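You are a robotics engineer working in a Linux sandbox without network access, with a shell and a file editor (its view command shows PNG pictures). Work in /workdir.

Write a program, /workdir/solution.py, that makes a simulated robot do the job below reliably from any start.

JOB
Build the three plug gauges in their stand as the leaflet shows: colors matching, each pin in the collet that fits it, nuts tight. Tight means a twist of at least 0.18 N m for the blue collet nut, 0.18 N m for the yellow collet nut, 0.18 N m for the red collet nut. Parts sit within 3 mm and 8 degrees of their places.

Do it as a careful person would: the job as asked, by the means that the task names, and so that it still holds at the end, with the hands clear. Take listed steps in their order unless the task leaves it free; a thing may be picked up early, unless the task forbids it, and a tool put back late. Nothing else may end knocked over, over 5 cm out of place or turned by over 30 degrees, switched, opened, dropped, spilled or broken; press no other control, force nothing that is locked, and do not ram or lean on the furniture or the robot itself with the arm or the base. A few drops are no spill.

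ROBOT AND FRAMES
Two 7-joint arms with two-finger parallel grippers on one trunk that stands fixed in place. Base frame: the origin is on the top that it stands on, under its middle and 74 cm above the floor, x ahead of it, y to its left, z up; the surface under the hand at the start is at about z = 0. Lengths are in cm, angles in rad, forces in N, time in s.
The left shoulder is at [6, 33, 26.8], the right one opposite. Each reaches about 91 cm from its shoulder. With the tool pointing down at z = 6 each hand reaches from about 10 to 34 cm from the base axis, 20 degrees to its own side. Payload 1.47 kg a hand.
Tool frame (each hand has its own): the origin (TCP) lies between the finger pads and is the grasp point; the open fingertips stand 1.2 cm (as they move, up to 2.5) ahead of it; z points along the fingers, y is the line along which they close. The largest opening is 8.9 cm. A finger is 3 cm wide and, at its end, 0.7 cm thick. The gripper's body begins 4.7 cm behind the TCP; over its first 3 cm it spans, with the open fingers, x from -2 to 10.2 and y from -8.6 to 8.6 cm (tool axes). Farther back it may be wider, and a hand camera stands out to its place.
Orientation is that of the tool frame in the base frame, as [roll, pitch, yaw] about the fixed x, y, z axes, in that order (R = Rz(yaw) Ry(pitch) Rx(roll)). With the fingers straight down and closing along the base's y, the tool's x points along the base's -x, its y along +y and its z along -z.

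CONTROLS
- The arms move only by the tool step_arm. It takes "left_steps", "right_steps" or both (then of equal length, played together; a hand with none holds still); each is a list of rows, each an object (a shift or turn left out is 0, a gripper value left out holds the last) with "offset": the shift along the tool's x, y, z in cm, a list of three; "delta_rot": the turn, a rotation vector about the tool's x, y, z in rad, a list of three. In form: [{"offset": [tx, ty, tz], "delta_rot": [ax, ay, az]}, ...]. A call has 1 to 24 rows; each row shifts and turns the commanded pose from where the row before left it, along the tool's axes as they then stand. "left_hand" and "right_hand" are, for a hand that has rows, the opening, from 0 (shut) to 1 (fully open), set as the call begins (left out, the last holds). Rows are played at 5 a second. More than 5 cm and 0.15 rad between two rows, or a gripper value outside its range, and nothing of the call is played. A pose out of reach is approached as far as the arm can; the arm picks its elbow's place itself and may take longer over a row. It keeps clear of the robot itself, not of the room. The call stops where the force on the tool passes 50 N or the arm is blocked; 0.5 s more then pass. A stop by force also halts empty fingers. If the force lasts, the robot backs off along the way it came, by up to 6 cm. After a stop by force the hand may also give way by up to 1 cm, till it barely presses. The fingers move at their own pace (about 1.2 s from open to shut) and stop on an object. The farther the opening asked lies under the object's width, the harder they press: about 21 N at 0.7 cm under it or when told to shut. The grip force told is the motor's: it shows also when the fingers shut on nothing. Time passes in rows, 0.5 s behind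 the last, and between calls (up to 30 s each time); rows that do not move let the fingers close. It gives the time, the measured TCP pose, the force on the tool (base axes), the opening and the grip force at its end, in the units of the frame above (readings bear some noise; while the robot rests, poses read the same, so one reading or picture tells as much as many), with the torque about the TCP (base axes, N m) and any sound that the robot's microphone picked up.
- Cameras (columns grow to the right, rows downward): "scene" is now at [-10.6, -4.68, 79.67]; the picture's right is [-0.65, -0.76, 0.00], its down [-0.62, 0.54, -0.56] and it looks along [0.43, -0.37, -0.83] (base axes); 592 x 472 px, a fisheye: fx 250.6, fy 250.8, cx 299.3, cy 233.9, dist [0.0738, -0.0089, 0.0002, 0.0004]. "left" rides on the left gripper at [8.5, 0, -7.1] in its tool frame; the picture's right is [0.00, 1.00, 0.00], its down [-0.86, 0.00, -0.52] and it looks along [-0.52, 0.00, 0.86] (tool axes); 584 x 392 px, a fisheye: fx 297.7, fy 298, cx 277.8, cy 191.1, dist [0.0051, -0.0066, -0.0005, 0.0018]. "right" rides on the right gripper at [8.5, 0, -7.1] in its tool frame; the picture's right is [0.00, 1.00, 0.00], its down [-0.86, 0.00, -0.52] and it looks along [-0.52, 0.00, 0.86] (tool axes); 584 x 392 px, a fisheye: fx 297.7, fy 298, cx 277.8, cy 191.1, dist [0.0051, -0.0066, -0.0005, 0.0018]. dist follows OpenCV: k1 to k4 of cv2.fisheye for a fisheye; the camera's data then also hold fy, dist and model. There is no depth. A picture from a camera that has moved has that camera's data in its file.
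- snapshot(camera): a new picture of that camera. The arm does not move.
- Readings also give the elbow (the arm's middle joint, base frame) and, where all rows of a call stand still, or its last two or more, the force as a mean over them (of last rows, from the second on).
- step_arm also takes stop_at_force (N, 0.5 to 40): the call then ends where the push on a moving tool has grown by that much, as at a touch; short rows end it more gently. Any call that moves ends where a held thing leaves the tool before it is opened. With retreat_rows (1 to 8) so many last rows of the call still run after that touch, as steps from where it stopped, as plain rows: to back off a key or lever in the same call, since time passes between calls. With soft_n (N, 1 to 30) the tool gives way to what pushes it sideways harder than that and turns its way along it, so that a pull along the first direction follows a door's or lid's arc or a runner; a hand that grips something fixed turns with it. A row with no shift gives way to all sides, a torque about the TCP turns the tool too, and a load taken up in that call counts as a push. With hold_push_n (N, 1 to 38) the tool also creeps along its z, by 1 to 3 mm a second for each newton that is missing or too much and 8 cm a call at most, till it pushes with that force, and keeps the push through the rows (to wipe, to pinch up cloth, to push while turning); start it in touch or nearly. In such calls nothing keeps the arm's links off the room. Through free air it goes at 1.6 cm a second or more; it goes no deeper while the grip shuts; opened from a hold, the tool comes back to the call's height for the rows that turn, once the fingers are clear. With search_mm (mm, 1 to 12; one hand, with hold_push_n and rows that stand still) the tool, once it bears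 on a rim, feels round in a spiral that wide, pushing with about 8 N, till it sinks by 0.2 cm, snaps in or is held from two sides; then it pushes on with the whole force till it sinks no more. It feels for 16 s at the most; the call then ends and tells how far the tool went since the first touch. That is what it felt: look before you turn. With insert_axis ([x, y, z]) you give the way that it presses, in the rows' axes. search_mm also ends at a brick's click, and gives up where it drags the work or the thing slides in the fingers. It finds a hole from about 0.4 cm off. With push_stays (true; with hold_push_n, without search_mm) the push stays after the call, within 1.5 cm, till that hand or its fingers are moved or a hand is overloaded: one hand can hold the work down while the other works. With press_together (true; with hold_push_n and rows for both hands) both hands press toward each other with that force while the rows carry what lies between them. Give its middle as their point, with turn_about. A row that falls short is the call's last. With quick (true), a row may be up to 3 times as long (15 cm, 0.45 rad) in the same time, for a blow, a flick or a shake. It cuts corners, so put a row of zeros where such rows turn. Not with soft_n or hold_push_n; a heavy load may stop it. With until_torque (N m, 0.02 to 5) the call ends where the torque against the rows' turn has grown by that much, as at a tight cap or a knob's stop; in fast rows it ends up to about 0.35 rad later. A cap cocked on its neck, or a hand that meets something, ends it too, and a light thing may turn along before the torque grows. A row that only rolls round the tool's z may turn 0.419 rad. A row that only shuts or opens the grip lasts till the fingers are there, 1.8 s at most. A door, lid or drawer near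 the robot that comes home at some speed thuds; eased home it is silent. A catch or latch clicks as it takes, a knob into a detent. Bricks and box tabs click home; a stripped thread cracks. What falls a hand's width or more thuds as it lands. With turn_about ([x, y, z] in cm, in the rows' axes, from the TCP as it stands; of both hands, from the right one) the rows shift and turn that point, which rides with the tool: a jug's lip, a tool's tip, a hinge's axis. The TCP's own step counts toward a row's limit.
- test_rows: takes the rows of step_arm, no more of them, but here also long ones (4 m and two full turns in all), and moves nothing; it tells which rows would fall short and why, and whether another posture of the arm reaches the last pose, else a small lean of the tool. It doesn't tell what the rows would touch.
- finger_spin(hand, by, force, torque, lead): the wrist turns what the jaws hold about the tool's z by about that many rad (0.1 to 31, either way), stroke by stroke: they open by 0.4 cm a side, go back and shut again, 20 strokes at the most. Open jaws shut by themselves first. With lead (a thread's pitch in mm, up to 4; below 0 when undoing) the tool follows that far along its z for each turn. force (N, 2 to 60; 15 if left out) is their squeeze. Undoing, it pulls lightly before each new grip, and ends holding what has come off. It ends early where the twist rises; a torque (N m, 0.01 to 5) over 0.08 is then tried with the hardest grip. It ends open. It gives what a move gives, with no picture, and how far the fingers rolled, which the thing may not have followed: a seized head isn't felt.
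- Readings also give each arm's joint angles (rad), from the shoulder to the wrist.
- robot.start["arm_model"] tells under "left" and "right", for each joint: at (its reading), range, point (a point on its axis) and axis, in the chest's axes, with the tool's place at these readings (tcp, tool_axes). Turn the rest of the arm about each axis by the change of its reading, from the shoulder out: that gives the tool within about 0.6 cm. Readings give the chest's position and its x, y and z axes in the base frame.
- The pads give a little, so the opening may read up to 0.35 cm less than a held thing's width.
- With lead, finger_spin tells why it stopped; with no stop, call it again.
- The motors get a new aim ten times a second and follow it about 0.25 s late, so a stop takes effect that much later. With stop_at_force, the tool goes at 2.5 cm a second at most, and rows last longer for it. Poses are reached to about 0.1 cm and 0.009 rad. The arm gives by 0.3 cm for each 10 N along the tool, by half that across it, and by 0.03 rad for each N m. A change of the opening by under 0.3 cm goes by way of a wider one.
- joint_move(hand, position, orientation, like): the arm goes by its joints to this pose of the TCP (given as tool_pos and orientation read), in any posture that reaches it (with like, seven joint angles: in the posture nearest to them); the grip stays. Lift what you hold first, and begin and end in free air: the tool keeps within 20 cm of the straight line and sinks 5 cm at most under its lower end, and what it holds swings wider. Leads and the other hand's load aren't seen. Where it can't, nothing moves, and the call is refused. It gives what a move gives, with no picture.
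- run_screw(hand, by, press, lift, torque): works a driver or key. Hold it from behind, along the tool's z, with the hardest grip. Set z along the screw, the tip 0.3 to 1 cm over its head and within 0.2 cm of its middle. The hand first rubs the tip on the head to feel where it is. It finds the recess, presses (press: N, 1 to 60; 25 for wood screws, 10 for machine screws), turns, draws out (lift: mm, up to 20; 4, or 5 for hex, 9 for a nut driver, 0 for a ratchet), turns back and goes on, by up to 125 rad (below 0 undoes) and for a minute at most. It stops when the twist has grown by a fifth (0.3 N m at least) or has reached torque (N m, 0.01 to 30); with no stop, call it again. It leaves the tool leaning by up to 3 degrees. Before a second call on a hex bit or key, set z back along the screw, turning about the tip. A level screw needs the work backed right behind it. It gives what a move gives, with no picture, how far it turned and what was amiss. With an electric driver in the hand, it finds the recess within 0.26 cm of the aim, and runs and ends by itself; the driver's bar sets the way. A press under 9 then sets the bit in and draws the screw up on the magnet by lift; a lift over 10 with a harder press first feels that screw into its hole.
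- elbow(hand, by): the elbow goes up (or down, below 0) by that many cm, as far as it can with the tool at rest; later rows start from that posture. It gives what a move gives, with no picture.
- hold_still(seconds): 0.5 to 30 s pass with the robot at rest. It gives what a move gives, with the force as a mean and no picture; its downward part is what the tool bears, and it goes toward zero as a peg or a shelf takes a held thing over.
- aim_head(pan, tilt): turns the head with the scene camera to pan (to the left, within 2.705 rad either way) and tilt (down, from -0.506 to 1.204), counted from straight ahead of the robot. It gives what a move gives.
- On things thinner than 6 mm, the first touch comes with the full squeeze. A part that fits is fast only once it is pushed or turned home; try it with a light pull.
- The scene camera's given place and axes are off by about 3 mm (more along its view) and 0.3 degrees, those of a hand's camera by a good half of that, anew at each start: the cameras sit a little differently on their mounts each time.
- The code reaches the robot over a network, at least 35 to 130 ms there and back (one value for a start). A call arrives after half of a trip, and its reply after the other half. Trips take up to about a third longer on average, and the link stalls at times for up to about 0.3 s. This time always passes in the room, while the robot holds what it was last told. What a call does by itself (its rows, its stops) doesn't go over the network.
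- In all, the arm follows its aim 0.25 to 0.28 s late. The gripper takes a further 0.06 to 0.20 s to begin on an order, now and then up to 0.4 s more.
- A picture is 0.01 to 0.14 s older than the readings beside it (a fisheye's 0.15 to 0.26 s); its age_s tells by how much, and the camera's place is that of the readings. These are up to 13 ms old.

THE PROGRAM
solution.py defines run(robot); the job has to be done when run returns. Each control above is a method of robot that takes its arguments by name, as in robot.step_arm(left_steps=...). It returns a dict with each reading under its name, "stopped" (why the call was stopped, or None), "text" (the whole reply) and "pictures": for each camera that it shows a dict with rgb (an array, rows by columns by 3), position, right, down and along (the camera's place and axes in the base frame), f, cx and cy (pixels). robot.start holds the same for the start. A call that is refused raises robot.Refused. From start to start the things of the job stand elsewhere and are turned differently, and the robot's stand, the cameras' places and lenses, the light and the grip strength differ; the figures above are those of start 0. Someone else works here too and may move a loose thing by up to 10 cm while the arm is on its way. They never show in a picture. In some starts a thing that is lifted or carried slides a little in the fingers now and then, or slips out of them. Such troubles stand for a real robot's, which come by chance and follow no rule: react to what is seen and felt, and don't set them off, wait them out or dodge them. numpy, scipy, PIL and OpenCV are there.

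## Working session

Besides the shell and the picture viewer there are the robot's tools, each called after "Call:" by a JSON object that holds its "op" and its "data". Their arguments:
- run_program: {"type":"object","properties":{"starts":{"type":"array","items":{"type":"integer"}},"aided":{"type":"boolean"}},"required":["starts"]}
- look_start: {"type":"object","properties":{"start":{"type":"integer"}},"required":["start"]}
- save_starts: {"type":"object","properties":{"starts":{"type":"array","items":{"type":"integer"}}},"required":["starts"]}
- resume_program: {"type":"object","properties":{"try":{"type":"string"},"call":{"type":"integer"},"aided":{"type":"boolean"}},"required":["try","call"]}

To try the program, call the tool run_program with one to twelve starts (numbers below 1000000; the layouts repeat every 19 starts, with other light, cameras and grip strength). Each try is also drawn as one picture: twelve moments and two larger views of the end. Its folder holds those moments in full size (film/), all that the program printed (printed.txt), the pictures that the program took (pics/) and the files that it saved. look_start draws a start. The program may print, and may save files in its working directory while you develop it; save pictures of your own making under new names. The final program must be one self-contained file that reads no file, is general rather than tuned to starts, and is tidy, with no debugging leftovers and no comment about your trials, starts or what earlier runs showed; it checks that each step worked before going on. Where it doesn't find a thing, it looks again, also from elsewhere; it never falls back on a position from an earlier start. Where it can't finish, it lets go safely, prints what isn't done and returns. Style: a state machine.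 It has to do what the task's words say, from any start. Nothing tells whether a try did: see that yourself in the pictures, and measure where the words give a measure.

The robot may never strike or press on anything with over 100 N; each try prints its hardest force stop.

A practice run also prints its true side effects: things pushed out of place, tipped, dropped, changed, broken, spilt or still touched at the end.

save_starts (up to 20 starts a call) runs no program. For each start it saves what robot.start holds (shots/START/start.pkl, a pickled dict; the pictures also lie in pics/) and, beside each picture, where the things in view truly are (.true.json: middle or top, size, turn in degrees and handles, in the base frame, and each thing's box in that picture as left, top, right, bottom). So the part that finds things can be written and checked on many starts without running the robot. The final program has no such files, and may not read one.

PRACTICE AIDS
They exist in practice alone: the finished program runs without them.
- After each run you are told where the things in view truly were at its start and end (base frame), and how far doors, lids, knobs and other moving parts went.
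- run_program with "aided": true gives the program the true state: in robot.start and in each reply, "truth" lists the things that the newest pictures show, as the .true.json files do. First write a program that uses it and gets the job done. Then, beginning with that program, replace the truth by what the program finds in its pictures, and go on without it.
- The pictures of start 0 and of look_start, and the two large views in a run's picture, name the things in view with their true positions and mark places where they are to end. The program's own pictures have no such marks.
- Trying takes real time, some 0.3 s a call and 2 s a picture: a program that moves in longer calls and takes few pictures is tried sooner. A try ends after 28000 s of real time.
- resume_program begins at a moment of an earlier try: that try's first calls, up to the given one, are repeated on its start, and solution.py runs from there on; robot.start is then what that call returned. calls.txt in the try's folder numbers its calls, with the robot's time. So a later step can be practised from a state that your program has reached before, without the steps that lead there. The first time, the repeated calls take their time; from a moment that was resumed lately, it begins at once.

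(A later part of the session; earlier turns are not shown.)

```bash
cd /workdir && cat src/40_bench.py
```

```text
# ----------------------------------------------------------------------------
# What is known of the table and the things on it
# ----------------------------------------------------------------------------

class Bench:
    """The places of all things, kept up to date from pictures."""

    def __init__(self, bases):
        self.parts = [part for step in zip(*map(gauge_parts, BORES)) for part in step]
        self.robot = [(Pose(), HEAD_POST)] + [(upright(*base), ARM_BASE) for base in bases]
        self.stand = self.block = self.leaflet = self.top = None
        self.sockets = {}  # colour: y on the stand
        self.holes = {}    # colour of a pin that is in the block: x of its hole
        self.votes = collections.Counter()  # colour and x: how much speaks for that pin being in that hole
        self.clutter = np.zeros((0, 3))
        self.surfaces = {}

    def socket(self, colour, z=0.0):
        return self.stand @ Pose([0, self.sockets[colour], z])

    def gauge(self, colour):
        """The parts of one gauge, in the order in which they go in."""
        return [part for part in self.parts if part.colour == colour]

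    def in_block(self, part):
        return part.name == "pin" and (self.block is None or part.colour in self.holes)

    def loose(self):
        """The parts that stand or lie about."""
        return [part for part in self.parts if part.pose and not (part.seated or part.held or self.in_block(part))]

    def crowded(self, part):
        """Whether another loose part has come to take up its place."""
        return any(solid.distance(other.pose.local(part.pose.apply(part.points))).min() < -0.3
                   for other in self.loose() if other is not part for solid in other.shape.solids)

    def furniture(self):
        """All that isn't a part, as poses with solids."""
        things = [(self.stand, STAND.body), (self.block, [BLOCK]), (self.leaflet, [LEAFLET_ROOM])]
        return self.robot + [(pose, solids) for pose, solids in things if pose is not None]

    def under(self, points, things, margin):
        """Which places on the table lie under or beside these things."""
        return np.any([solid.distance(pose.local(points * [1, 1, 0] + [0, 0, 0.1])) < margin
                       for pose, solids in things for solid in solids[-1:] + solids[:1]], axis=0)

    def footing(self, points, perched=False):
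        """The points straight under these: on the table, the block, the stand's plate or, if perched, its sockets."""
        points = points * [1, 1, 0]
        for pose, solid, z in ((self.stand, PLATE, LEVELS[3 if perched else 1]), (self.block, BLOCK, LEVELS[2])):
            if pose is not None:
                points[..., 2] += z * self.under(points, [(pose, [solid])], 0.0)
        return points

    def inland(self):
        """The cells of the table top that are well away from its edges."""
        return ndimage.binary_erosion(self.top, iterations=10)

    def obstacles(self, without=()):
        """Points on everything that a hand could hit."""
        clouds = [self.clutter]
        for pose, solids in self.furniture():
            for solid in solids:
                if solid not in self.surfaces:
                    self.surfaces[solid] = solid.surface(0.6 if solid.corners[:, 2].max() < 12 else 1.2)
                clouds.append(pose.apply(self.surfaces[solid]))
        clouds += [part.pose.apply(part.points) for part in self.parts
                   if part.pose is not None and not part.held and part not in without]
        return np.vstack(clouds)

    def built(self, parts):
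        """Points on these parts as they will stand in the gauges."""
        clouds = [self.socket(part.colour, part.seat).apply(part.points) for part in parts]
        return np.vstack([np.zeros((0, 3)), *clouds])

    def free_spots(self, part, count):
        """Open places on the table, near a part and near its socket, each with its cost."""
        places = CELLS[::5, ::5][ndimage.binary_erosion(self.top, iterations=25)[::5, ::5]]
        things = np.vstack([self.obstacles(without=[part]), self.built(self.parts)])
        room = gaps(places, things)
        way = sum(np.linalg.norm(places - point, axis=1) for point in (part.pose.p, self.socket(part.colour).p))
        costs = np.maximum(11 - room, 0) + np.maximum(22 - places[:, 0], 0) / 3 + way / 15
        spots = []
        for index in np.argsort(costs)[:np.sum(room > 5)]:
            if len(spots) < count and all(np.linalg.norm(places[index] - spot) > 8 for _, spot in spots):
                spots.append((costs[index], places[index]))
        return spots

    # ---- from the pictures of a survey

    def map_table(self, sights):
        """Finds the table top and all that stands on it; returns the parts that the pictures show."""
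        ground = chart(sights, 0.0)
        patches, count = ndimage.label(ndimage.binary_opening(ground < 0.3, np.ones((7, 7))))
        if not count:
            return []
        bare = patches == 1 + np.argmax(np.bincount(patches.ravel())[1:])
        hull = cv2.convexHull(cv2.findNonZero(bare.astype(np.uint8)))
        self.top = cv2.fillConvexPoly(np.zeros(bare.shape, np.uint8), hull, 1) > 0
        facing = np.radians(np.arange(-44, 45, 2))
        if self.stand is None and not self.find_stand(sights, facing):
            return []
        score, pose = find_rectangles(np.where(self.top, ground, np.float32(0.5)), LEAFLET, facing)[0]
        if score > 0.33:
            self.leaflet, _ = fit_on_table([sight.view for sight in sights], Shape([LEAFLET], spacing=0.6), pose)
        shown = [self.gauge(colour)[2] for colour in self.holes] if self.find_block(sights) else []
        shown += self.find_parts(sights)
        self.find_clutter(sights, ground)
        return shown

    def find_stand(self, sights, yaws):
        """Finds the stand, and which socket has which colour; tells whether it did."""
        score, pose = find_rectangles(chart(sights, 1.2) * self.top, PLATE, yaws)[0]
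        if score < 0.6:
            return False
        pose, _ = fit_on_table([sight.view for sight in sights], STAND, pose)
        patch = SWATCH.corners.mean(axis=0) + lattice(-0.3, 0.3, -0.6, 0.6, 0.3)
        shown = {(colour, y): max(sight.at(sight.tints[colour], pose.apply(patch + [0, y, 0])).mean()
                                  for sight in sights) for colour in BORES for y in SOCKETS}
        order = max(itertools.permutations(SOCKETS), key=lambda order: sum(shown[pair] for pair in zip(BORES, order)))
        if sorted(shown[pair] for pair in zip(BORES, order))[1] > 0.3:
            self.stand, self.sockets = pose, dict(zip(BORES, order))
        return self.stand is not None

    def find_clutter(self, sights, ground):
        """The wall behind the table and whatever else stands on it: points through which no picture shows the top."""
        known = self.under(CELLS, self.furniture(), 3.0) | (CELLS[..., 0] < 8)
        known |= ~ndimage.binary_erosion(self.top, iterations=5)
        for part in self.parts:
            if part.pose is not None:
                for end in part.pose.apply([[0, 0, 0], part.middle, 2 * part.middle]):
                    known |= np.linalg.norm(CELLS - end * [1, 1, 0], axis=-1) < 3.5
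        feet = ndimage.binary_opening((ground > 0.55) & ~known, np.ones((5, 5)))
        near = ndimage.binary_dilation(feet, iterations=14) & self.top & ~known
        wall = lattice(-88, 88, 0, 60, 2.0).reshape(-1, 3)[:, [2, 0, 1]]
        self.clutter = wall + [CELLS[self.top, 0].max() - 2.5, 0, 0]
        for z in (1.0, 3.5, 6.0, 9.0):
            filled = ndimage.binary_dilation(ndimage.binary_opening((chart(sights, z) > 0.5) & near), iterations=3)
            self.clutter = np.vstack([self.clutter, CELLS[::3, ::3][filled[::3, ::3]] + [0, 0, z + 1]])

    # ---- from any pictures

    def find_block(self, sights):
        """Finds the pin block again, and which pin is in which hole; tells whether it is in sight."""
        views, found = [sight.view for sight in sights], []
        holes = dict(zip(BORES, HOLES)) if self.block is None else self.holes
        orders = [dict(zip(holes, order)) for order in itertools.permutations(holes.values())]
        guesses = [] if self.block is None else [(0.7, self.block)]
        if not guesses or self.fit_block(views, self.block, holes)[0] < 0.6:
            cells = np.where(self.top, chart(sights, 2.6), np.float32(0))
            guesses += find_rectangles(cells, BLOCK, np.radians(np.arange(-180, 0, 4)), 3)
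        for score, guess in guesses:
            outline, pose = self.fit_block(views, guess, {})
            if self.block is not None and np.cos(pose.yaw - self.block.yaw) < 0:
                pose = pose @ upright(0, 0, 0, np.pi)
            if score > 0.5 and outline > 0.45:
                fits = best_first((*self.fit_block(views, pose, order, (2, 1, 1)), order) for order in orders)
                found.append((score + outline + fits[0][0], fits))
        if not found:
            return False
        fits = best_first(found)[0][1]
        for pair in itertools.product(holes, holes.values()):
            self.votes[pair] += max(support for support, _, order in fits if pair in order.items()) / len(views)
        _, self.block, self.holes = max(fits, key=lambda fit: sum(self.votes[pair] for pair in fit[2].items()))
        for colour, x in self.holes.items():
            self.gauge(colour)[2].pose = self.block @ Pose([x, 0, HOLE_FLOOR])
        return True

    def feel_hole(self, part, width):
        """Takes note of what the fingers found in place of a pin in the block: another pin, or nothing."""
        for colour in self.holes:
            self.votes[colour, self.holes[part.colour]] += 10 * (abs(BORES[colour] - width) < 0.1)
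        if width < 0.4:
            del self.holes[part.colour]
            part.pose = None

    @staticmethod
    def fit_block(views, pose, holes, reaches=(9, 6, 4, 2, 2)):
        """The best fit of the block in any one of the views: its support and the pose."""
        fits = [fit_on_table([view], block_shape(holes), pose, reaches=reaches) for view in views
                if view.inside(view.project(pose.apply([0, 0, 2.6])))]
        return max(((fit.support * min(fit.seen / 0.8, 1), pose) for pose, fit in fits),
                   key=lambda fit: fit[0], default=(0.0, pose))

    def screened(self, view, shown):
        """The view with the furniture and all parts but those shown marked as hiding things."""
        view = copy.copy(view)
        view.blockers = view.blockers + [(part.pose, part.shape.solids) for part in self.parts
                                         if part.pose is not None and part not in shown]
        if shown:
            view.blockers += self.furniture()
        return view

    def in_gauge(self, part, views):
        """The height of a part's foot if the pictures show it standing in or on its gauge, else None."""
        seat, views = self.socket(part.colour, part.seat), [self.screened(view, [part]) for view in views]
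        fit = best_fit(lambda x: [(view, view.pose, part.shape, seat.shifted(*x)) for view in views], [0.05, 0.05, 2.0],
                       [[0, 0, z] for z in np.arange(-0.45, part.mouth - part.seat + 0.3, 0.45)], (3, 2, 2))
        there = fit.support > 0.55 and fit.seen > 0.2 and np.abs(fit.x[:2]).max() < 0.3
        return part.seat + fit.x[2] if there else None

    def refine(self, sight, part):
        """Sets a part's place on its level from the outline in one picture; returns the fit's support."""
        view = self.screened(sight.view if part.camouflaged else sight.view_of(part), [part])
        turning = bool(part.sides) or not standing(part.pose)
        yaws = (0.0, -0.35, 0.35) if part.sides and standing(part.pose) else (0.0,)
        fits = [fit_part([view], part, part.pose @ upright(0, 0, 0, yaw), [1, 1, 0, 0, 0, turning], reach)
                for yaw in yaws for reach in (2, 5)]
        part.pose, support = max(fits, key=lambda fit: fit[1])
        return support

    def identify(self, sights, part):
        """Settles from close pictures how a part rests about where it was seen; tells whether it is there."""
        places = part.pose.apply(part.middle) + around(1.5)
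        spot = np.unique(np.vstack([self.footing(places), self.footing(places, True)]), axis=0)
        sights = self.unexplained(sights, [other for other in self.parts if other is not part and other.pose])
        views = [self.screened(sight.view_of(part), [part]) for sight in sights]

        def rated(poses, bias=0.0):
            fits = [fit_part(views, part, pose, 1) for pose in poses]
            return [(support + rate(sights, part, pose, around(0.1))[0] + bias, pose) for pose, support in fits]

        guesses = self.guesses(sights, part, spot, part.rests())
        found = rated(pose for rank, (score, pose) in enumerate(guesses) if rank < 6 or score > guesses[0][0] - 0.05)
        for _, pose in best_first(found)[:2]:
            found += rated(part.propped(pose), -0.15 / len(views))
        score, pose = best_first(found + [(0, None)])[0]
        if score > 1.15:
            part.pose, part.doubtful = part.levelled(pose), False
        return score > 1.15

    def reliefs(self, sights, part):
        """The reliefs of the sights, without the things whose edges could pass for those of a pin."""
        things = [(other.pose, other.shape.solids) for other in self.parts if other.pose and other is not part]
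        misleading = self.robot + [(self.socket(colour), [LABEL]) for colour in BORES]
        misleading += [(self.leaflet, [LEAFLET_ROOM])] * bool(self.leaflet)
        return [Relief(sight, things + [(self.stand, STAND.solids)], misleading) for sight in sights]

    def back_in_hole(self, sights, part, place):
        """Looks whether a pin has fallen back into a hole of the block near a place, and takes note if so."""
        views = [self.screened(sight.view, [part]) for sight in sights]
        for x in set(HOLES) - set(self.holes.values()):
            pose = self.block @ Pose([x, 0, HOLE_FLOOR])
            if np.linalg.norm(pose.p - place) < 7 and fit_part(views, part, pose, [1, 1, 0, 0, 0, 0], 3)[1] > 0.55:
                self.holes[part.colour], part.pose, part.doubtful = x, pose, False
                return True
        return False

    def pin_rests(self, part, place):
        """How a pin can stand near a place, or lean or lie on the stand or the block: poses, each with its shifts."""
        grid, corner = 0.2, place * [1, 1, 0] - [17, 17, 0]
        free = np.ones((171, 171, 60), bool)
        cells = np.round((self.obstacles(without=[part]) - corner) / grid).astype(int)
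        free[tuple(cells[np.all((cells >= 0) & (cells < free.shape), axis=1)].T)] = False
        room = ndimage.distance_transform_edt(free, grid) - BORES[part.colour] / 2
        spots = self.footing(place + lattice(-10, 10, -10, 10, 0.15).reshape(-1, 3))
        spots = spots[(gaps(spots, CELLS[self.inland()]) < CELL) & (gaps(spots, self.clutter) > 2.5)]
        spots[gaps(spots, self.block.apply(np.outer(HOLES, [1, 0, 0]))) < 0.7, 2] -= 0.4  # the mouths of the holes
        for tilt in np.linspace(0, np.pi / 2, 15):
            shifts = spots[spots[:, 2] > 0] if tilt else spots
            for yaw in np.linspace(0, 2 * np.pi, 1 + int(64 * np.sin(tilt)), endpoint=False):
                pose = Pose(R=turn(z=yaw) @ turn(y=tilt))
                pose = pose.shifted(*pose.R[:2, 2] * -0.7, -part.floor(pose))
                axis = pose.apply(np.outer(np.linspace(0.7, 6.1, 8), [0, 0, 1])) - corner
                clear = room[tuple(np.round((axis[:, None] + shifts) / grid).astype(int).transpose(2, 0, 1))]
                possible = (clear.min(axis=0) > -0.15) & ((clear[4:].min(axis=0) < 0.25) | (tilt == 0))
                if possible.any():
                    yield pose, shifts[possible]

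    def find_pin(self, sights, part, place):
        """Looks near a place for a pin of which only the edges tell; tells whether there is one."""
        reliefs, views = self.reliefs(sights, part), [self.screened(sight.view, [part]) for sight in sights]
        guesses, found = [], [(0, None)]
        for pose, shifts in self.pin_rests(part, place):
            scores = flanked(reliefs, part, pose, shifts)
            guesses.append((scores.max(), pose.shifted(*shifts[scores.argmax()])))
        for score, pose in best_first(guesses)[:12]:
            leaning = 0.05 < pose.R[2, 2] < 1
            pose, support = fit_part(views, part, pose, [1, 1, leaning, leaning, leaning, 1], 3)
            found.append((score + support - 0.03 * leaning - 0.3 * part.ruled_out(pose), pose))
        score, pose = best_first(found)[0]
        if score > 1.28:
            part.pose, part.doubtful = pose, False
        return score > 1.28

    def unexplained(self, sights, parts):
        """The sights with the furniture and these parts struck from them."""
        sights = [sight.afresh() for sight in sights]
        for sight in sights:
            for pose, solids in self.furniture() + sight.view.blockers:
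                sight.strike(sight.tints if solids == [LEAFLET_ROOM] else ["steel"], solids, pose)
            for colour in BORES:
                sight.strike([colour], [SWATCH], self.socket(colour))
            for part in parts:
                sight.strike({part.tint, "steel"}, part.shape.solids, part.pose)
        return sights

    def find_parts(self, sights):
        """Confirms the loose parts, and finds anew those that have left their places; returns all that are shown."""
        shown = [part for part in self.parts if part.seated or part.held]
        boxed = [part for part in self.parts if self.in_block(part)]
        sights = self.unexplained(sights, shown + [part for part in boxed if part.pose is not None])

        def accept(part, pose):
            part.pose = pose
            shown.append(part)
            for sight in sights:
                sight.strike({part.tint, "steel"}, part.shape.solids, pose)

        lost = []
        for part in sorted(self.parts, key=lambda part: -len(part.points)):
            if part not in shown + boxed:
                score, seen, pose = (0, 1, None) if part.pose is None else rate(sights, part, part.pose, around(1.0))
                if part.camouflaged and flanked(self.reliefs(sights, part), part, part.pose, around(0.4)).max() > 0.5:
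                    accept(part, part.pose)
                elif score > 0.6:
                    accept(part, pose)
                elif seen > 0.7 or self.crowded(part):
                    lost.append(part)
        for fallen, tint in itertools.product((False, True), (*BORES, "steel")):
            while wanted := [part for part in lost if part.tint == tint and (fallen or not part.doubtful)]:
                rests = {part: part.rests() if fallen else [np.eye(3)] for part in wanted}
                found = [(score - 0.3 * part.ruled_out(pose), pose, part)
                         for spot, part in itertools.product(self.spots(sights, tint), wanted)
                         for score, pose in self.guesses(sights, part, spot, rests[part])[:1]]
                score, pose, part = best_first(found + [(0, None, None)])[0]
                if score < (0.55 if fallen else 0.72):
                    break
                part.doubtful |= fallen
                accept(part, pose)
                lost.remove(part)
        for part in lost:
            part.doubtful = True
        return shown

    def spots(self, sights, tint):
        """The patches of the table, the stand and the block over which the pictures agree on a tint."""
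        spots = []
        for perched in (False, True):
            floors = self.footing(CELLS, perched)
            points = floors + [0, 0, 0.5 if tint == "steel" else 1.1]
            tinted = sum(sight.at(sight.tints[tint], points) for sight in sights)
            bare = sum(1 - sight.at(sight.strange, points, 1.0) for sight in sights)
            within = floors[..., 2] == LEVELS[3] if perched else self.inland()
            patches, count = ndimage.label(ndimage.binary_dilation((tinted > bare + 0.5) & within))
            spots += [floors[patches == k] for k in range(1, count + 1) if 14 <= np.sum(patches == k) <= 500]
        return spots

    @staticmethod
    def guesses(sights, part, spot, rests):
        """How well a part fits a spot in each of these rests, the best first: score and pose."""
        middle, found = spot[len(spot) // 2], []
        for axes in rests:
            score, _, pose = rate(sights, part, part.resting(axes, middle), spot - middle)
            if score > 0.35:
                score, _, pose = rate(sights, part, pose, around(0.6))
                found.append((score, pose))
        return best_first(found)
```

```bash
cd /workdir && cat src/50_plan.py; sed -n 1,260p src/60_job.py
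```

```text
# ----------------------------------------------------------------------------
# Planning: how to hold a part, with which arm, and along which way
# ----------------------------------------------------------------------------

Way = collections.namedtuple("Way", "cost arm pose tool opening targets")
PAD = lattice(-2.2, 2.2, -2.4, 1.0, 0.1).reshape(-1, 3)[:, [0, 2, 1]]  # on and beside a pad, from the middle of its tip


def lean_cost(lean):
    return abs(lean) * (2 + 4 * abs(lean)) + 12 * max(-0.5 - lean, 0)


STYLES = sorted((lean_cost(lean) + abs(aside) + aside ** 2 + 2 * (SLACK - slack), lean, aside, slack)
                for lean in (0.0, -0.25, 0.25, -0.5, 0.5, 0.75, 1.0) for aside in (0, -1, 1, -2.2, 2.2)
                for slack in (SLACK, 0.8))


def lowest(pose, boxes):
    """The height of the lowest corner of boxes that ride on a pose."""
    return pose.p[2] + np.minimum(boxes[:, 0::2] * pose.R[2], boxes[:, 1::2] * pose.R[2]).sum(axis=1).min()


def clearance(points, poses, boxes, floor=0.0):
    """The least gap from boxes that ride on the poses to the points, up to ROOMY; 0 if they meet the floor."""
    low, high = boxes[:, 0::2], boxes[:, 1::2]
    least = ROOMY
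    for pose in poses:
        bottom = lowest(pose, boxes)
        if bottom < floor + 0.03 or least == 0:
            return 0.0
        local = pose.local(points[points[:, 2] > max(bottom - least, floor + 0.05)])
        local = local[np.all((local > low.min(axis=0) - least) & (local < high.max(axis=0) + least), axis=1), None]
        outside = np.maximum(np.maximum(low - local, local - high), 0)
        least = np.sqrt(np.sum(outside * outside, axis=2).min(initial=least ** 2))
    return least


def descent(goal, height):
    """Poses on the way straight down to goal, close enough together to test it."""
    return [goal.shifted(z=height * (1 - share)) for share in spaced(height, 3.0)[1:]]


def effort(arm, part, tool, opening, obstacles, floor=0.0):
    """What it costs an arm to come down to a pose from above; inf if it can't."""
    cost = arm.strain(tool) + arm.strain(tool.shifted(z=10)) / 2 + 0.3 * abs(np.sin(tool.yaw))
    if np.isinf(cost):
        return cost
    gap = min(clearance(obstacles, densely([tool, tool.shifted(z=14)]), hand_boxes(opening), floor),
              arm.forearm_gap(tool, obstacles))
    tried = sum(np.linalg.norm((tool.p - other.p)[:2]) < 3 and tool.angle_to(other) < 0.6 for other in part.tried)
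    return cost + 2 / gap - 2 / ROOMY + 6 * tried if gap > 0.25 else np.inf


def grips(part, pose, lean, aside):
    """The tool poses with this lean whose pads bear well on a part and clear its floor, each with its cost."""
    if standing(pose):
        yaws = pose.yaw + np.linspace(0, 2 * np.pi, part.sides or 24, endpoint=False)
    else:
        yaws = heading(pose) + np.arange(4) * np.pi / 2
    for yaw in yaws:
        axes = tool_down(0, 0, 0, yaw, lean).R
        axis = pose.R[:, 2] @ axes
        on_pad = PAD[:, None] + (np.linspace(*part.zone, 25)[:, None] - part.pinch) * axis
        contact = np.ptp(part.zone) * np.mean((np.abs(on_pad[..., 0]) < 1.42) & (on_pad[..., 2] < -0.05), axis=1)
        tips = pose.apply([0, 0, part.pinch]) + axes[:, 1] * axis[1] * (part.middle[2] - part.pinch) - PAD @ axes.T
        costs = 6 * np.maximum(0.8 - contact, 0) + np.linalg.norm(PAD - [aside, 0, -1], axis=1) + 3 * abs(axis[1])
        costs[(contact < 0.3) | (tips[:, 2] - 1.5 * abs(axes[2, 0]) < part.floor(pose) + 0.1)] = np.inf
        tool = Pose(tips[costs.argmin()], axes)
        if np.isfinite(costs.min()):
            yield costs.min(), tool @ Pose([0, 0, -fingertips(part.width(pose.inverse() @ tool))])


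def deepest(bench, part, hold):
    """How low a held part's foot goes before the fingers meet its gauge; None if it doesn't get in."""
    seat, boxes = bench.socket(part.colour), hand_boxes(part.width(hold))[:FINGER_BOXES]
    below = [other for other in bench.gauge(part.colour) if other.seated]
    points = np.vstack([bench.built(below), seat.apply(column(4.0, 1.2, 3.8).surface(0.4))])
    for z in np.arange(part.seat, part.mouth - 0.5, 0.1):
        if clearance(points, densely([seat.at_height(z) @ hold, seat.at_height(part.mouth) @ hold]), boxes) > 0.1:
            return z
    return None


def seatings(bench, arm, part, hold):
    """The poses in which a part held so can go into its gauge, the best first, each with its cost."""
    depth = None if abs(hold.lean) > 1.7 else deepest(bench, part, hold)
    if depth is None:
        return []
    obstacles = bench.obstacles(without=[other for other in bench.gauge(part.colour) if other.seated] + [part])
    everything, body, found = bench.obstacles(without=[part]), hand_boxes(part.width(hold))[FINGER_BOXES:], []
    for yaw in np.linspace(0, 2 * np.pi, part.sides or 24, endpoint=False):
        target = bench.socket(part.colour, depth) @ upright(0, 0, 0, yaw)
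        cost = effort(arm, part, target @ hold, part.width(hold) + SLACK, obstacles)
        if np.isfinite(cost) and clearance(everything, [target.at_height(part.seat) @ hold], body) > 0.25:
            found.append((cost + lean_cost(hold.lean), target))
    return cheapest_first(found)


def resting_leans(part, hold):
    """How a part held so can be put down or tipped on its side: the cost, the tool's lean, and how far it falls."""
    lying, pin = np.pi / 2 - part.slope, part.name == "pin"
    detour = 2 if pin else 6 + 4 * part.setbacks
    tipping = 0.1 if part.name == "nut" else 0.55  # a nut that is tipped over does not stay on its side
    rests = (0, 8 * pin, 0), (lying, detour, tipping), (-lying, detour, tipping), (np.pi, 30 + 2 * detour, 0)
    by_its_ends = abs(hold.R[2, 1]) > 0.7
    for tilt, cost, play in [(-hold.lean, detour, 0)] if by_its_ends else rests:
        level = wrap(hold.lean + tilt)
        lean = np.clip(level, -0.6, 1.15)
        tool = part.resting(tool_down(0, 0, 0, 0, lean).R @ hold.R.T, np.zeros(3)) @ hold
        fall = max(0.15 - lowest(tool, hand_boxes(part.width(hold))), 0)
        if abs(level - lean) <= play and fall < 1.0:
            yield cost + lean_cost(lean) + 15 * abs(level - lean) + 15 * fall, lean, fall


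def set_downs(bench, arm, part, hold, rests):
    """The poses in which a part held so can be put on an open place of the table, the best first, with their costs."""
    obstacles, opening, found = bench.obstacles(without=[part]), min(part.width(hold) + SLACK, MAX_OPENING), []
    for (far, spot), (rest, lean, fall) in itertools.product(bench.free_spots(part, 10), rests):
        for yaw in np.linspace(0, 2 * np.pi, 12, endpoint=False):
            target = part.resting(tool_down(0, 0, 0, yaw, lean).R @ hold.R.T, spot + [0, 0, fall])
            cost = effort(arm, part, target @ hold, opening, obstacles)
            if np.isfinite(cost):
                found.append((cost + far + rest, target))
    return cheapest_first(found)


def ways(bench, arms, part, pose, obstacles, due=True, styles=STYLES):
    """The ways to take a part, about the best first. One with no targets only serves to put it down elsewhere."""
    waiting, seats, room = [], {}, {}

    def putting_down(arm, hold):
        rest, lean, fall = min(resting_leans(part, hold), default=(99, 0, 0))
        key = (arm, round(lean, 1))
        if lean > 0.6 and key not in room:
            room[key] = (set_downs(bench, arm, part, hold, [(0, lean, fall)]) or [[99]])[0][0]
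        return rest + room.get(key, 0)

    for least, lean, aside, slack in styles:
        waiting = cheapest_first(waiting)
        while waiting and waiting[0].cost < least + 1:
            yield waiting.pop(0)
        for aspect, arm in itertools.product(part.aspects(pose), arms):
            for cost, tool in grips(part, aspect, lean, aside):
                hold = aspect.inverse() @ tool
                opening = min(part.width(hold) + slack, MAX_OPENING)
                cost += least + effort(arm, part, tool, opening, obstacles, part.floor(pose))
                cost += np.linalg.norm(tool.p - arm.pose.p) / 80 + tool.angle_to(arm.pose) / 20
                if np.isinf(cost):
                    continue
                key = (arm, *np.round([hold.lean, hold.p[2], part.width(hold)], 1))
                if key not in seats:
                    seats[key] = seatings(bench, arm, part, hold)[:4] if due else []
                if seats[key]:
                    waiting.append(Way(cost + seats[key][0][0], arm, aspect, tool, opening, [t for _, t in seats[key]]))
                waiting.append(Way(cost + putting_down(arm, hold) + 20 * due, arm, aspect, tool, opening, []))
    yield from cheapest_first(waiting)


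def course(arm, start, goal, nearest=22, straight=True, step=8.0):
    """Poses from start to goal, with a leaning hand brought upright for the way if so asked."""
    first, last = (tool_down(*pose.p, pose.yaw) if straight and abs(pose.lean) > 0.55 else pose
                   for pose in (start, goal))
    middle = arm.sweep(first, last, nearest, step)
    return [start] + [first] * (first is not start) + middle + [goal] * (last is not goal)


def raised(path, boxes, obstacles, margin, floor):
    """A path with its poses lifted as far as it takes to keep a margin from all things; None if that doesn't help."""
    lifts = []
    for leg in zip(path, path[1:]):
        poses = list(densely(leg))
        lifts.append(next((z for z in np.arange(0, 26, 1.0)
                           if min(lowest(pose, boxes) for pose in poses) + z > floor
                           and clearance(obstacles, [pose.shifted(z=z) for pose in poses], boxes) >= margin), None))
        if lifts[-1] is None:
            return None
    lifts = np.maximum(lifts[:1] + lifts, lifts + lifts[-1:])
    lifts = np.minimum(np.maximum.accumulate(lifts), np.maximum.accumulate(lifts[::-1])[::-1])
    return [pose.shifted(z=lift) for pose, lift in zip(path, lifts)]


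def route(arm, goal, boxes, obstacles, laden, then=()):
    """A free way to goal that the arm can follow, and on through the poses `then`; None if there is none."""
    start = arm.pose
    end = goal.at_height(min(goal.p[2], start.p[2])) if laden else goal
    leaning = max(abs(start.lean), abs(goal.lean)) > 0.55
    for height, nearest in ((0, 22), (0, 30), (20, 22), (30, 26)):
        first, last = (pose.at_height(max(pose.p[2], height)) for pose in (start, end))
        for straight in (True, False)[:1 + leaning]:
            path = course(arm, first, last, nearest, straight, 4.0 if laden else 8.0)
            path = raised(path, boxes, obstacles, 1.4, LIFT - 0.4) or raised(path, boxes, obstacles, 0.4, LIFT - 0.4)
            if path and arm.reaches(path + [goal, *then]):
                return path + [goal]
    return None


# ----------------------------------------------------------------------------
# The job, as a state machine: each state returns the next one
# ----------------------------------------------------------------------------

class Job:
    def __init__(self, robot):
        self.link = Link(robot)
        self.arms = [Arm(self.link, name) for name in ("left", "right")]
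        self.bench = Bench([arm.base for arm in self.arms])
        self.calibrated = False
        self.hemmed = []    # parts that are to be moved before the gauges rise beside them
        self.tight = set()
        self.setbacks = 0
        self.last_round = False
        self.arm = None     # the arm at work
        self.part = None    # the part that it works on
        self.hold = None    # the tool's pose in that part's frame
        self.unsure = False  # of that pose, as the part has moved in the fingers
        self.target = None  # the part's frame where it is to go

    def run(self):
        state = self.survey
        while state:
            try:
                state = state()
            except (Trouble, ValueError, LookupError, ArithmeticError, cv2.error) as trouble:
                print(f"{state.__name__}{f' ({self.part})' if self.part else ''}: {trouble}")
                self.setbacks += 1
                state = self.recover if self.setbacks < 4 * PATIENCE else self.finish
        self.report()

    # ---- moving and looking

    @property
    def laden(self):
        return self.part is not None and self.part.held

    def route(self, arm, goal, opening=None, then=()):
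        """A free way for a hand with what it holds, which may slide down on the way."""
        boxes = hand_boxes(max(arm.opening, opening or 0))
        if self.laden and arm is self.arm:
            points = self.hold.local(self.part.corners)
            points = np.vstack([points, points + [0, 0, 3.0 if self.unsure else 1.5 * (self.part.name == "handle")]])
            boxes = np.vstack([boxes, np.column_stack([points.min(axis=0), points.max(axis=0)]).ravel()])
        return route(arm, goal, boxes, self.bench.obstacles(), self.laden and arm is self.arm, then)

    def travel(self, arm, goal, opening=None, then=()):
        """Goes to goal if there is a free way, and tells whether there was."""
        path = self.route(arm, goal, opening, then)
        if path and self.laden:
            arm.move(path[:-1], stride=2.5)
            arm.move([goal], stride=0.5, stop_at_force=8)
        elif path:
            arm.move(path, opening=opening)
        return bool(path)

    def park(self, arm):
        rest = arm.stance(27, 0.4, 36, 1.1, 0.45)
        if np.linalg.norm(arm.pose.p - rest.p) > 3 and (self.bench.stand is None or not self.travel(arm, rest)):
            high = arm.pose.at_height(max(arm.pose.p[2], 34))
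            arm.move(course(arm, high, rest))
        arm.straighten()

    def use(self, arm):
        """Makes room for an arm to work."""
        for other in self.arms:
            if other is not arm:
                self.park(other)
        self.arm = arm

    def look_around(self, place):
        """Pictures of a place from up to three sides."""
        obstacles, stops = self.bench.obstacles(), {}
        for arm in self.arms:
            tools = [(far, tool_down(*place[:2], max(place[2] + 10, 17) + far, yaw) @ Pose([5 + 1.4 * far, 0, 0]))
                     for far in (0, 5) for yaw in np.linspace(0, 2 * np.pi, 12, endpoint=False)]
            stops[arm] = cheapest_first((effort(arm, self.part, tool, 6.0, obstacles) + far, tool)
                                        for far, tool in tools)
        views = []
        for arm in sorted(self.arms, key=lambda arm: sum(min(cost, 10) for cost, _ in stops[arm])):
            for cost, tool in stops[arm]:
                if len(views) < 3 and cost < 10 and all(tool.angle_to(view.tool) > 1.5 for view in views):
                    self.use(arm)
                    if self.travel(arm, tool, 6.0):
                        views.append(arm.look())
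            if len(views) > 1:
                break
        return [Sight(view) for view in views]

    def stand_over(self, z, opening, stroke=0.0):
        """Brings a hand that can turn back by stroke over the part's gauge; returns its pose at this height."""
        bench, part = self.bench, self.part
        obstacles, spot = bench.obstacles(without=bench.gauge(part.colour)), bench.socket(part.colour).p
        options = []
        for arm, yaw in itertools.product(self.arms, np.linspace(0, 2 * np.pi, 24, endpoint=False)):
            tools = [tool_down(*spot[:2], z, yaw - stroke * share) for share in spaced(stroke, 0.45)]
            cost = max(effort(arm, part, tool, opening, obstacles) for tool in tools)
            if cost < 15:
                options.append((cost + (tools[0].angle_to(arm.pose) / 3 if arm is self.arm else 1.5), arm, tools))
        for _, arm, tools in cheapest_first(options)[:12]:
            self.use(arm)
            if self.travel(arm, tools[0].shifted(z=5), opening, tools):
                return tools[0]
        raise Trouble("no arm can get over it")

    def toil(self, part, gone=(), built=()):
        """How hard it would be to lift a part, with some parts gone from their places and some built in."""
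        obstacles = np.vstack([self.bench.obstacles(without=[part, *gone]), self.bench.built(built)])
        return next(ways(self.bench, self.arms, part, part.pose, obstacles, due=False), [np.inf])[0]

    # ---- states: finding things

    def survey(self):
        """Looks over the whole table, from more places as long as something is missing."""
        bench = self.bench
        self.part = None
        for arm in sorted(self.arms, key=lambda arm: -arm.side * arm.pose.p[1]):
            self.park(arm)
        self.link("aim_head", pan=0, tilt=1.2)
        self.link("hold_still", seconds=0.5)
        views = [View(self.link("snapshot", camera="scene")["pictures"]["scene"])] + [arm.look() for arm in self.arms]
        for stance in ((31, -0.8, 36, 0.8, 0.4), (42, -0.45, 36, 1.6, 0.4), (26, -1.25, 36, 1.0, 0.45),
                       (27, 1.2, 36, 1.2, 0.45)):
            for arm in self.arms:
                path = arm.sweep(arm.pose, arm.stance(*stance))
                if arm.reaches(path):
                    arm.move(path, opening=MAX_OPENING)
                    views.append(arm.look())
                    self.park(arm)
            shown = bench.map_table([Sight(view) for view in views])
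            if all(part in shown and part.setbacks < 2 or part.seated for part in bench.parts):
                break
        if bench.stand is None:
            print("The stand is not to be seen.")
            return self.finish
        return self.choose if self.calibrated else self.calibrate

    def calibrate(self):
        """Finds how each hand's camera sits on its mount, from pictures of the stand from all sides."""
        bench = self.bench
        for arm in sorted(self.arms, key=lambda arm: -arm.polar(bench.stand.p)[0]):
            self.use(arm)
            bearing, views = arm.polar(bench.stand.p)[1], []
            for swivel, z in ((0.9, 20), (2.3, 14), (3.9, 20), (5.3, 14)):
                if self.travel(arm, tool_down(*bench.stand.p[:2], z, bearing + arm.side * swivel)):
                    views.append(bench.screened(arm.look(), []))
            if len(views) < 2:
                continue

            def arrange(x):
                stand = bench.stand.nudged([x[0], x[1], 0, 0, 0, x[2]])
                return [(view, view.tool @ arm.mount.nudged(x[3:]), STAND, stand) for view in views]

            fit = Fit(arrange, [1, 1, 0.05] + [0.2] * 3 + [0.004] * 3, (8, 6, 5, 4, 3, 2, 2))
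            if fit.support < 0.6:
                bench.stand = None
                raise Trouble("the stand does not fit its pictures")
            bench.stand, arm.mount = arrange(fit.x)[0][3], arm.mount.nudged(fit.x[3:])
        self.calibrated = True
        for part in bench.loose():
            step = bench.parts.index(part)
            if self.toil(part, bench.parts[:step], bench.parts[:step]) > max(14, self.toil(part) + 3):
                self.hemmed.append(part)
        return self.choose

    def choose(self):
        """Takes up the next step of the leaflet that is still to do."""
        bench = self.bench
        self.hemmed = [part for part in self.hemmed if part.setbacks < 3]
        for part in self.hemmed + bench.parts:
            gauge = bench.gauge(part.colour)
            ready = part in self.hemmed or all(earlier.seated for earlier in gauge[:gauge.index(part)])
            if ready and part.setbacks < PATIENCE:
                self.part = part
                if not part.seated:
                    return self.examine if part.pose is None or part.doubtful else self.approach
                if part.name == "nut" and part not in self.tight:
                    return self.tighten
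        self.part = None
        return self.finish if len(self.tight) == len(BORES) or self.last_round else self.start_over

    def start_over(self):
        """Gives each part that was given up one more chance, now that all else is done."""
        self.last_round = True
        for part in self.bench.parts:
            if part.setbacks >= PATIENCE:
                part.setbacks, part.vain, part.tried = PATIENCE // 2, [], []
        return self.survey

    def examine(self):
        """Looks from close by at a part that may have fallen; if it is missing, wherever it could be."""
        bench, part = self.bench, self.part
        if bench.in_block(part):
            raise Trouble("the pin block is not to be seen")
        socket = bench.socket(part.colour, part.seat)
        leads = part.leads + [socket.p] + list(lattice(14, 46, -54, 54, 27).reshape(-1, 3))
        for _ in range(len(leads) + 3):
            if part.pose is None and not leads:
                break
            place = leads.pop(0) if part.pose is None else part.pose.apply(part.middle)
            sights = self.look_around(place)
            if sights and part not in self.hemmed and np.linalg.norm((place - socket.p)[:2]) < 4:
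                z = bench.in_gauge(part, [sight.view for sight in sights])
                if z is not None:
                    part.pose, part.doubtful = socket.at_height(z), False
                    part.seated = part.name == "nut" and z < part.seat + 0.3
                    return self.choose if part.name == "nut" else self.press if z < part.mouth - 0.5 else self.approach
            if sights and part.name == "pin" and bench.back_in_hole(sights, part, place):
                return self.approach
            if sights:
                bench.find_parts(sights)
            if part.pose is not None and np.linalg.norm((part.pose.apply(part.middle) - place)[:2]) < 6:
                if sights and bench.identify(sights, part):
                    return self.approach
                part.rule_out()
            if part.name == "pin" and len(sights) > 1 and bench.find_pin(sights, part, place):
                return self.approach
        part.setbacks += PATIENCE // 3
        raise Trouble("it is nowhere to be seen")

    # ---- states: taking a part

    def plan(self):
        """Picks the arm and the grip for the part, and goes to hover over it; tells whether there is a way."""
        bench, part, failed = self.bench, self.part, []
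        for way in ways(bench, self.arms, part, part.pose, bench.obstacles(without=[part]), part not in self.hemmed):
            if len(failed) > 60 or any(way.arm is other.arm and way.tool.angle_to(other.tool) < 0.2
                                       and bool(way.targets) >= bool(other.targets) for other in failed):
                continue
            self.use(way.arm)
            hold, hover = way.pose.inverse() @ way.tool, way.tool.shifted(z=12)
            path = self.route(way.arm, hover, way.opening, descent(way.tool, 12))
            onward = [course(way.arm, hover, target.at_height(part.mouth + 2) @ hold, step=20) + [target @ hold]
                      for target in way.targets]
            if path and (not onward or any(way.arm.reaches(path + [way.tool] + poses) for poses in onward)):
                part.pose, self.hold = way.pose, hold
                way.arm.move(path, opening=way.opening)
                return True
            failed.append(way if path else way._replace(targets=[]))
        return False

    def make_room(self):
        """For a part that no arm can take: has a loose part beside it moved first, if that helps."""
        part = self.part
        away = {other: np.linalg.norm(other.pose.p - part.pose.p) for other in self.bench.loose()}
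        near = [other for other, gap in away.items() if other is not part and gap < 15 and other.setbacks < 2]
        if part in self.hemmed:
            self.hemmed.remove(part)
        elif near and self.toil(part, near) < self.toil(part):
            self.hemmed.append(min(near, key=lambda other: (self.toil(part, [other]), away[other])))
        else:
            if part.name == "pin":  # it may be a mere edge of something else
                part.rule_out()
            raise Trouble("no arm can take it")
        part.setbacks += 1
        return self.choose

    def locate(self, again):
```

```bash
cd /workdir && sed -n 260,560p src/60_job.py
```

```text
    def locate(self, again):
        """Looks at the part from the working hand; it, or anything else, may have been moved."""
        bench, part = self.bench, self.part
        sight, before = Sight(self.arm.look()), part.pose
        shown = bench.find_parts([sight])
        if bench.in_block(part):
            if not bench.find_block([sight]):
                raise Trouble("the pin block is not where it was")
        elif again and part in shown and part.apart(before, part.pose) < 0.7:
            if bench.refine(sight, part) < 0.55:
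                part.pose = before
        elif bench.refine(sight, part) < (0.45 if part in shown else 0.7):
            raise Trouble("it is not where it was")

    def over_top(self, gap):
        """The tool's pose for the grip, lifted till the fingertips are this far over the part."""
        pick = self.part.pose @ self.hold
        top = self.part.pose.apply(self.part.corners)[:, 2].max()
        return pick.shifted(z=top + gap - lowest(pick, hand_boxes(self.arm.opening)))

    def approach(self):
        """Comes down over the part with a look from high and one from low, and starts anew if it has moved."""
        part = self.part
        for _ in range(6):
            if not self.plan():
                return self.make_room
            planned = part.pose
            for last in (False, True):
                self.locate(last)
                if part.doubtful:
                    part.setbacks += 1
                    return self.choose
                pick, things = part.pose @ self.hold, self.bench.obstacles(without=[part])
                free = clearance(things, densely([pick, self.arm.pose]), hand_boxes(self.arm.opening), -1.0) > 0.05
                if not free or part.apart(planned, part.pose) > 0.8 or planned.angle_to(part.pose) > 0.15:
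                    break
                if last:
                    return self.grasp
                self.arm.move([self.over_top(2.0)], stride=2.5)
        raise Trouble("it does not stay in one place")

    def grasp(self):
        arm, bench, part = self.arm, self.bench, self.part
        pick = part.pose @ self.hold
        arm.settle(self.over_top(0.7), 0.12)
        if arm.play(arm.rows([pick], 0.5), stop_at_force=6):
            if arm.pose.p[2] > pick.p[2] + 0.3:
                raise Trouble("the fingers meet something on the way down")
            pick = pick.at_height(arm.pose.p[2] + 0.05)
        arm.settle(pick)
        arm.grip(0.0)
        offset = arm.pose.local(part.pose.p) - self.hold.inverse().p
        self.hold = self.hold @ Pose(-offset * [1, 0, 1])
        if not self.fits_fingers(0.11 if bench.in_block(part) else 0.33):
            if bench.in_block(part):
                bench.feel_hole(part, arm.opening)
            raise Trouble(f"the fingers shut on {arm.opening:.2f} cm")
        part.held, part.leads, self.unsure = True, [part.pose.p], False
        arm.move([pick.shifted(z=LIFT)], stride=0.5)
        if bench.in_block(part):
            del bench.holes[part.colour]
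        return self.carry

    def fits_fingers(self, tolerance=0.33):
        """Whether the opening is the part's width; a handle may have rolled from its corners to its flats."""
        holds = [self.hold] + [upright(0, 0, 0, np.pi / 6) @ self.hold] * bool(self.part.sides)
        self.hold = min(holds, key=lambda hold: abs(self.arm.opening - self.part.width(hold)))
        return abs(self.arm.opening - self.part.width(self.hold)) < tolerance

    def measure_hold(self):
        """Sees how the part sits between the fingers; returns the picture."""
        part, picture, self.unsure = self.part, self.arm.look(), True
        if not self.fits_fingers():
            raise Trouble("it has slipped in the fingers")
        view, pads = self.bench.screened(picture, [part]), Pose([0, 0, fingertips(self.arm.opening) - 0.5])
        inside = pads.inverse() @ self.hold.inverse()

        def fitted(lean, slide):
            """Its pose if it slid about so far while the tool had this lean: how likely, how well shown, the pose."""
            def held(x):
                return pads.nudged([*turn(y=-lean) @ x[:3], 0, x[3], 0]) @ inside

            spread, reaches = ([0.1, 0.05, 1.0, 0.08], (4, 3, 2, 2)) if slide else ([0.1, 0.05, 0.1, 0.02], (3, 2, 2))
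            fit = Fit(lambda x: [(view, view.pose, part.shape, view.tool @ held(x))], spread, reaches, [0, 0, slide, 0])
            shift = (self.hold @ held(fit.x)).apply(part.middle) - part.middle
            doubt = 0.03 * (bool(slide) + abs(shift[2])) + 0.4 * min(np.hypot(*shift[:2]), 0.5) + 0.1 * (slide < 0)
            support = fit.support * min(fit.seen / 0.3, 1)
            return support - doubt, support, held(fit.x)

        leans = [view.tool.lean] + [0.0] * int(abs(view.tool.lean) > 0.2)
        fits = [fitted(0.0, 0.0)] + [fitted(lean, slide) for slide in np.arange(-1.9, 2.4, 0.3) for lean in leans]
        _, support, held = best_first(fits)[0]
        if support < 0.48:
            raise Trouble("it does not sit in the fingers as it should")
        self.hold, part.pose, self.unsure = held.inverse(), view.tool @ held, False
        return picture

    # ---- states: placing it

    def tool_at(self, z):
        """The tool's pose that puts the held part's foot at this height over its target."""
        return self.target.at_height(z) @ self.hold

    def foot(self):
        return (self.arm.pose @ self.hold.inverse()).p[2]

    def carry(self):
        part = self.part
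        self.measure_hold()
        for _, target in [] if part in self.hemmed else seatings(self.bench, self.arm, part, self.hold)[:6]:
            self.target = target
            if self.travel(self.arm, self.tool_at(part.mouth + 1.5), then=[target @ self.hold]):
                return self.insert
        return self.set_down

    def aim(self, view):
        """Sets the target on what the part goes into, as the hand sees that."""
        bench = self.bench
        shapes = [(bench.screened(view, [part]), part.shape, part.pose)
                  for part in bench.gauge(self.part.colour) if part.seated]
        shapes.append((bench.screened(view, []), STAND, bench.stand))
        fit = Fit(lambda x: [(view, view.pose, shape, pose.shifted(*x)) for view, shape, pose in shapes],
                  [0.1, 0.1], (4, 3, 2))
        if fit.support < 0.4:
            raise Trouble("its place does not look as it should")
        self.target = Pose(bench.socket(self.part.colour).shifted(*fit.x).p, self.target.R)

    def insert(self):
        """Lowers the part into its gauge as far as the fingers let it, feeling for the way in if it bears on a rim."""
        arm, part = self.arm, self.part
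        arm.settle(self.tool_at(part.mouth + 1.5), 0.15)
        self.aim(self.measure_hold())
        depth = deepest(self.bench, part, self.hold)
        if depth is None:
            return self.set_down
        arm.settle(self.tool_at(part.mouth + 0.4), 0.05)
        down, home = (-arm.pose.R[2]).tolist(), depth == part.seat
        for attempt in range(3):
            if attempt:
                arm.play([STILL] * 3, hold_push_n=6, search_mm=1 + 2 * attempt, insert_axis=down)
            if self.foot() > depth + 0.15:
                arm.shift([0, 0, depth - 0.4 * home - self.foot()], stride=0.25, stop_at_force=4)
            if self.foot() < depth + 0.25:
                break
        if home:
            arm.play([STILL] * 4, hold_push_n=7, insert_axis=down)
        if not self.fits_fingers():
            raise Trouble("it has slipped in the fingers")
        if self.foot() > depth + 0.3:
            raise Trouble(f"it stays {self.foot() - depth:.1f} cm too high")
        self.let_go(self.target.at_height(depth))
        return self.confirm if home else self.press

    def let_go(self, pose):
        """Opens the fingers from a part that has this pose, and rises clear of it."""
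        arm, part = self.arm, self.part
        arm.grip(min(arm.opening + SLACK, MAX_OPENING))
        part.held, part.pose, self.hold = False, pose, pose.inverse() @ arm.pose
        arm.move([self.over_top(0.5)], stride=1.0)
        arm.move([arm.pose.shifted(z=3)], stride=2.0)

    def confirm(self):
        part = self.part
        z = self.bench.in_gauge(part, [self.arm.look()])
        if z is None or z > part.seat + 0.4 and part.name == "nut":
            raise Trouble("it is not seen in its place")
        if z > part.seat + 0.4:
            return self.press
        part.seated, part.tried = True, []
        return self.choose

    def press(self):
        """Pushes a part that stands in its gauge home with the shut fingertips, and feels that it is there."""
        part = self.part
        tool = self.stand_over(part.seat + part.height + fingertips(0.0), 0.0)
        arm, above = self.arm, part.mouth - part.seat
        arm.grip(0.0)
        arm.settle(tool.shifted(z=above), 0.12)
        if arm.shift([0, 0, -above - 0.5], stride=0.25, stop_at_force=4):
            arm.play([STILL] * 4, hold_push_n=7)
        above = arm.pose.p[2] - tool.p[2]
        arm.move([arm.pose.shifted(z=4)], stride=1.0)
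        if abs(above) > 0.3:
            raise Trouble(f"its top is {above:+.1f} cm from where it should be")
        part.seated, part.pose = True, self.bench.socket(part.colour, part.seat)
        return self.choose

    def set_down(self):
        """Puts the held part on an open place from which it can be taken straight to its gauge."""
        bench, part = self.bench, self.part
        obstacles, plain = bench.obstacles(without=[part]), [style for style in STYLES if style[2:] == (0, SLACK)]
        targets = []
        for _, target in set_downs(bench, self.arm, part, self.hold, resting_leans(part, self.hold)):
            if len(targets) < 12 and all(part.apart(target, other) > part.height / 2 for other in targets):
                targets.append(target)

        def promising(target):
            pose = part.resting(target.R, target.apply(part.middle) * [1, 1, 0])
            way = next(ways(bench, self.arms, part, pose, obstacles, styles=plain), None)
            return way is not None and bool(way.targets)

        for target in itertools.chain(filter(promising, targets), targets):
            if self.travel(self.arm, (target @ self.hold).shifted(z=LIFT), then=[target @ self.hold]):
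                break
        else:
            raise Trouble("there is no place to put it down")
        for z in target.p[2] + np.array([-0.1, 0.15]):
            if self.foot() > z + 0.1:
                self.arm.shift([0, 0, z - self.foot()], stride=0.3, stop_at_force=3)
        self.let_go(target)
        if part in self.hemmed:
            self.hemmed.remove(part)
        part.doubtful, part.leads = True, [target.p]
        part.setbacks += 1
        return self.choose

    def tighten(self):
        bench, part = self.bench, self.part
        width = np.ptp(part.corners[:, 1])
        tool = self.stand_over(part.pose.p[2] + part.pinch - 1 + fingertips(width), width + SLACK, stroke=2.1)
        arm = self.arm
        arm.settle(tool.shifted(z=2.5), 0.12)
        arm.move([tool], stride=0.5, stop_at_force=6)
        arm.settle(tool)
        if part.tried:
            self.link("finger_spin", hand=arm.name, by=-1.5, force=30, lead=-10 * PITCH)
        turned, stopped = 0.0, None
        while turned < 32 and not stopped:
            reply = self.link("finger_spin", hand=arm.name, by=4 * np.pi, force=15, torque=TWIST, lead=10 * PITCH)
            turned, stopped = turned + max(reply["fingers rolled"], 1.0), reply["stopped"]
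        arm.move([arm.pose.shifted(z=2.5)], stride=1.0, opening=width + SLACK)
        arm.move([arm.pose.shifted(z=4)], stride=2.0)
        z = bench.in_gauge(part, [arm.look()])
        if z is None:
            part.seated = False
            raise Trouble("it is not seen in its place")
        part.pose = part.pose.at_height(z)
        if "torque asked" not in (stopped or "") or z > NUT_HOME + 0.25:
            raise Trouble("it has not come tight")
        self.tight.add(part)
        return self.choose

    # ---- states: setbacks and the end

    def recover(self):
        """Tries again with a part that is still held; else gets clear and looks everything over."""
        arm, part = self.arm, self.part
        if part:
            part.setbacks += 1
            part.doubtful = not part.seated and not self.bench.in_block(part)
        if self.laden and arm.opening < 0.4:
            part.held = False
            part.leads.insert(0, arm.pose.p * [1, 1, 0])
            if not self.bench.in_block(part):
                part.pose, part.doubtful = None, True
        elif part and arm:
            part.tried.append(arm.pose)
        if self.laden and part.setbacks < PATIENCE:
            self.bench.holes.pop(part.colour if part.name == "pin" else None, None)
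            arm.shift([0, 0, LIFT], stride=1.0)
            return self.carry if part.setbacks % 3 and not self.unsure else self.set_down
        self.withdraw()
        return self.survey

    def withdraw(self):
        """Lowers whatever is held till it rests, opens the fingers and lifts the hand."""
        arm = self.arm
        if self.laden:
            arm.shift([0, 0, -self.part.floor(arm.pose @ self.hold.inverse())], stride=0.5, stop_at_force=4)
            self.part.held, self.part.pose = False, None
        if arm:
            if 0.4 < arm.opening and arm.reading("finger_force") > 3:
                arm.grip(min(arm.opening + SLACK, MAX_OPENING))
            arm.shift([0, 0, np.clip(22 - arm.pose.p[2], 0.1, 12)], stride=1.5)

    def finish(self):
        with contextlib.suppress(Trouble):
            self.withdraw()
        for arm in self.arms:
            with contextlib.suppress(Trouble):
                self.park(arm)

    def report(self):
        undone = [f"the {part} is not in its place" for part in self.bench.parts if not part.seated]
        undone += [f"the {part} is not tight" for part in self.bench.parts
                   if part.name == "nut" and part.seated and part not in self.tight]
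        print("Not done: " + "; ".join(undone) if undone else "All three gauges are built and their nuts are tight.")


def run(robot):
    Job(robot).run()
```

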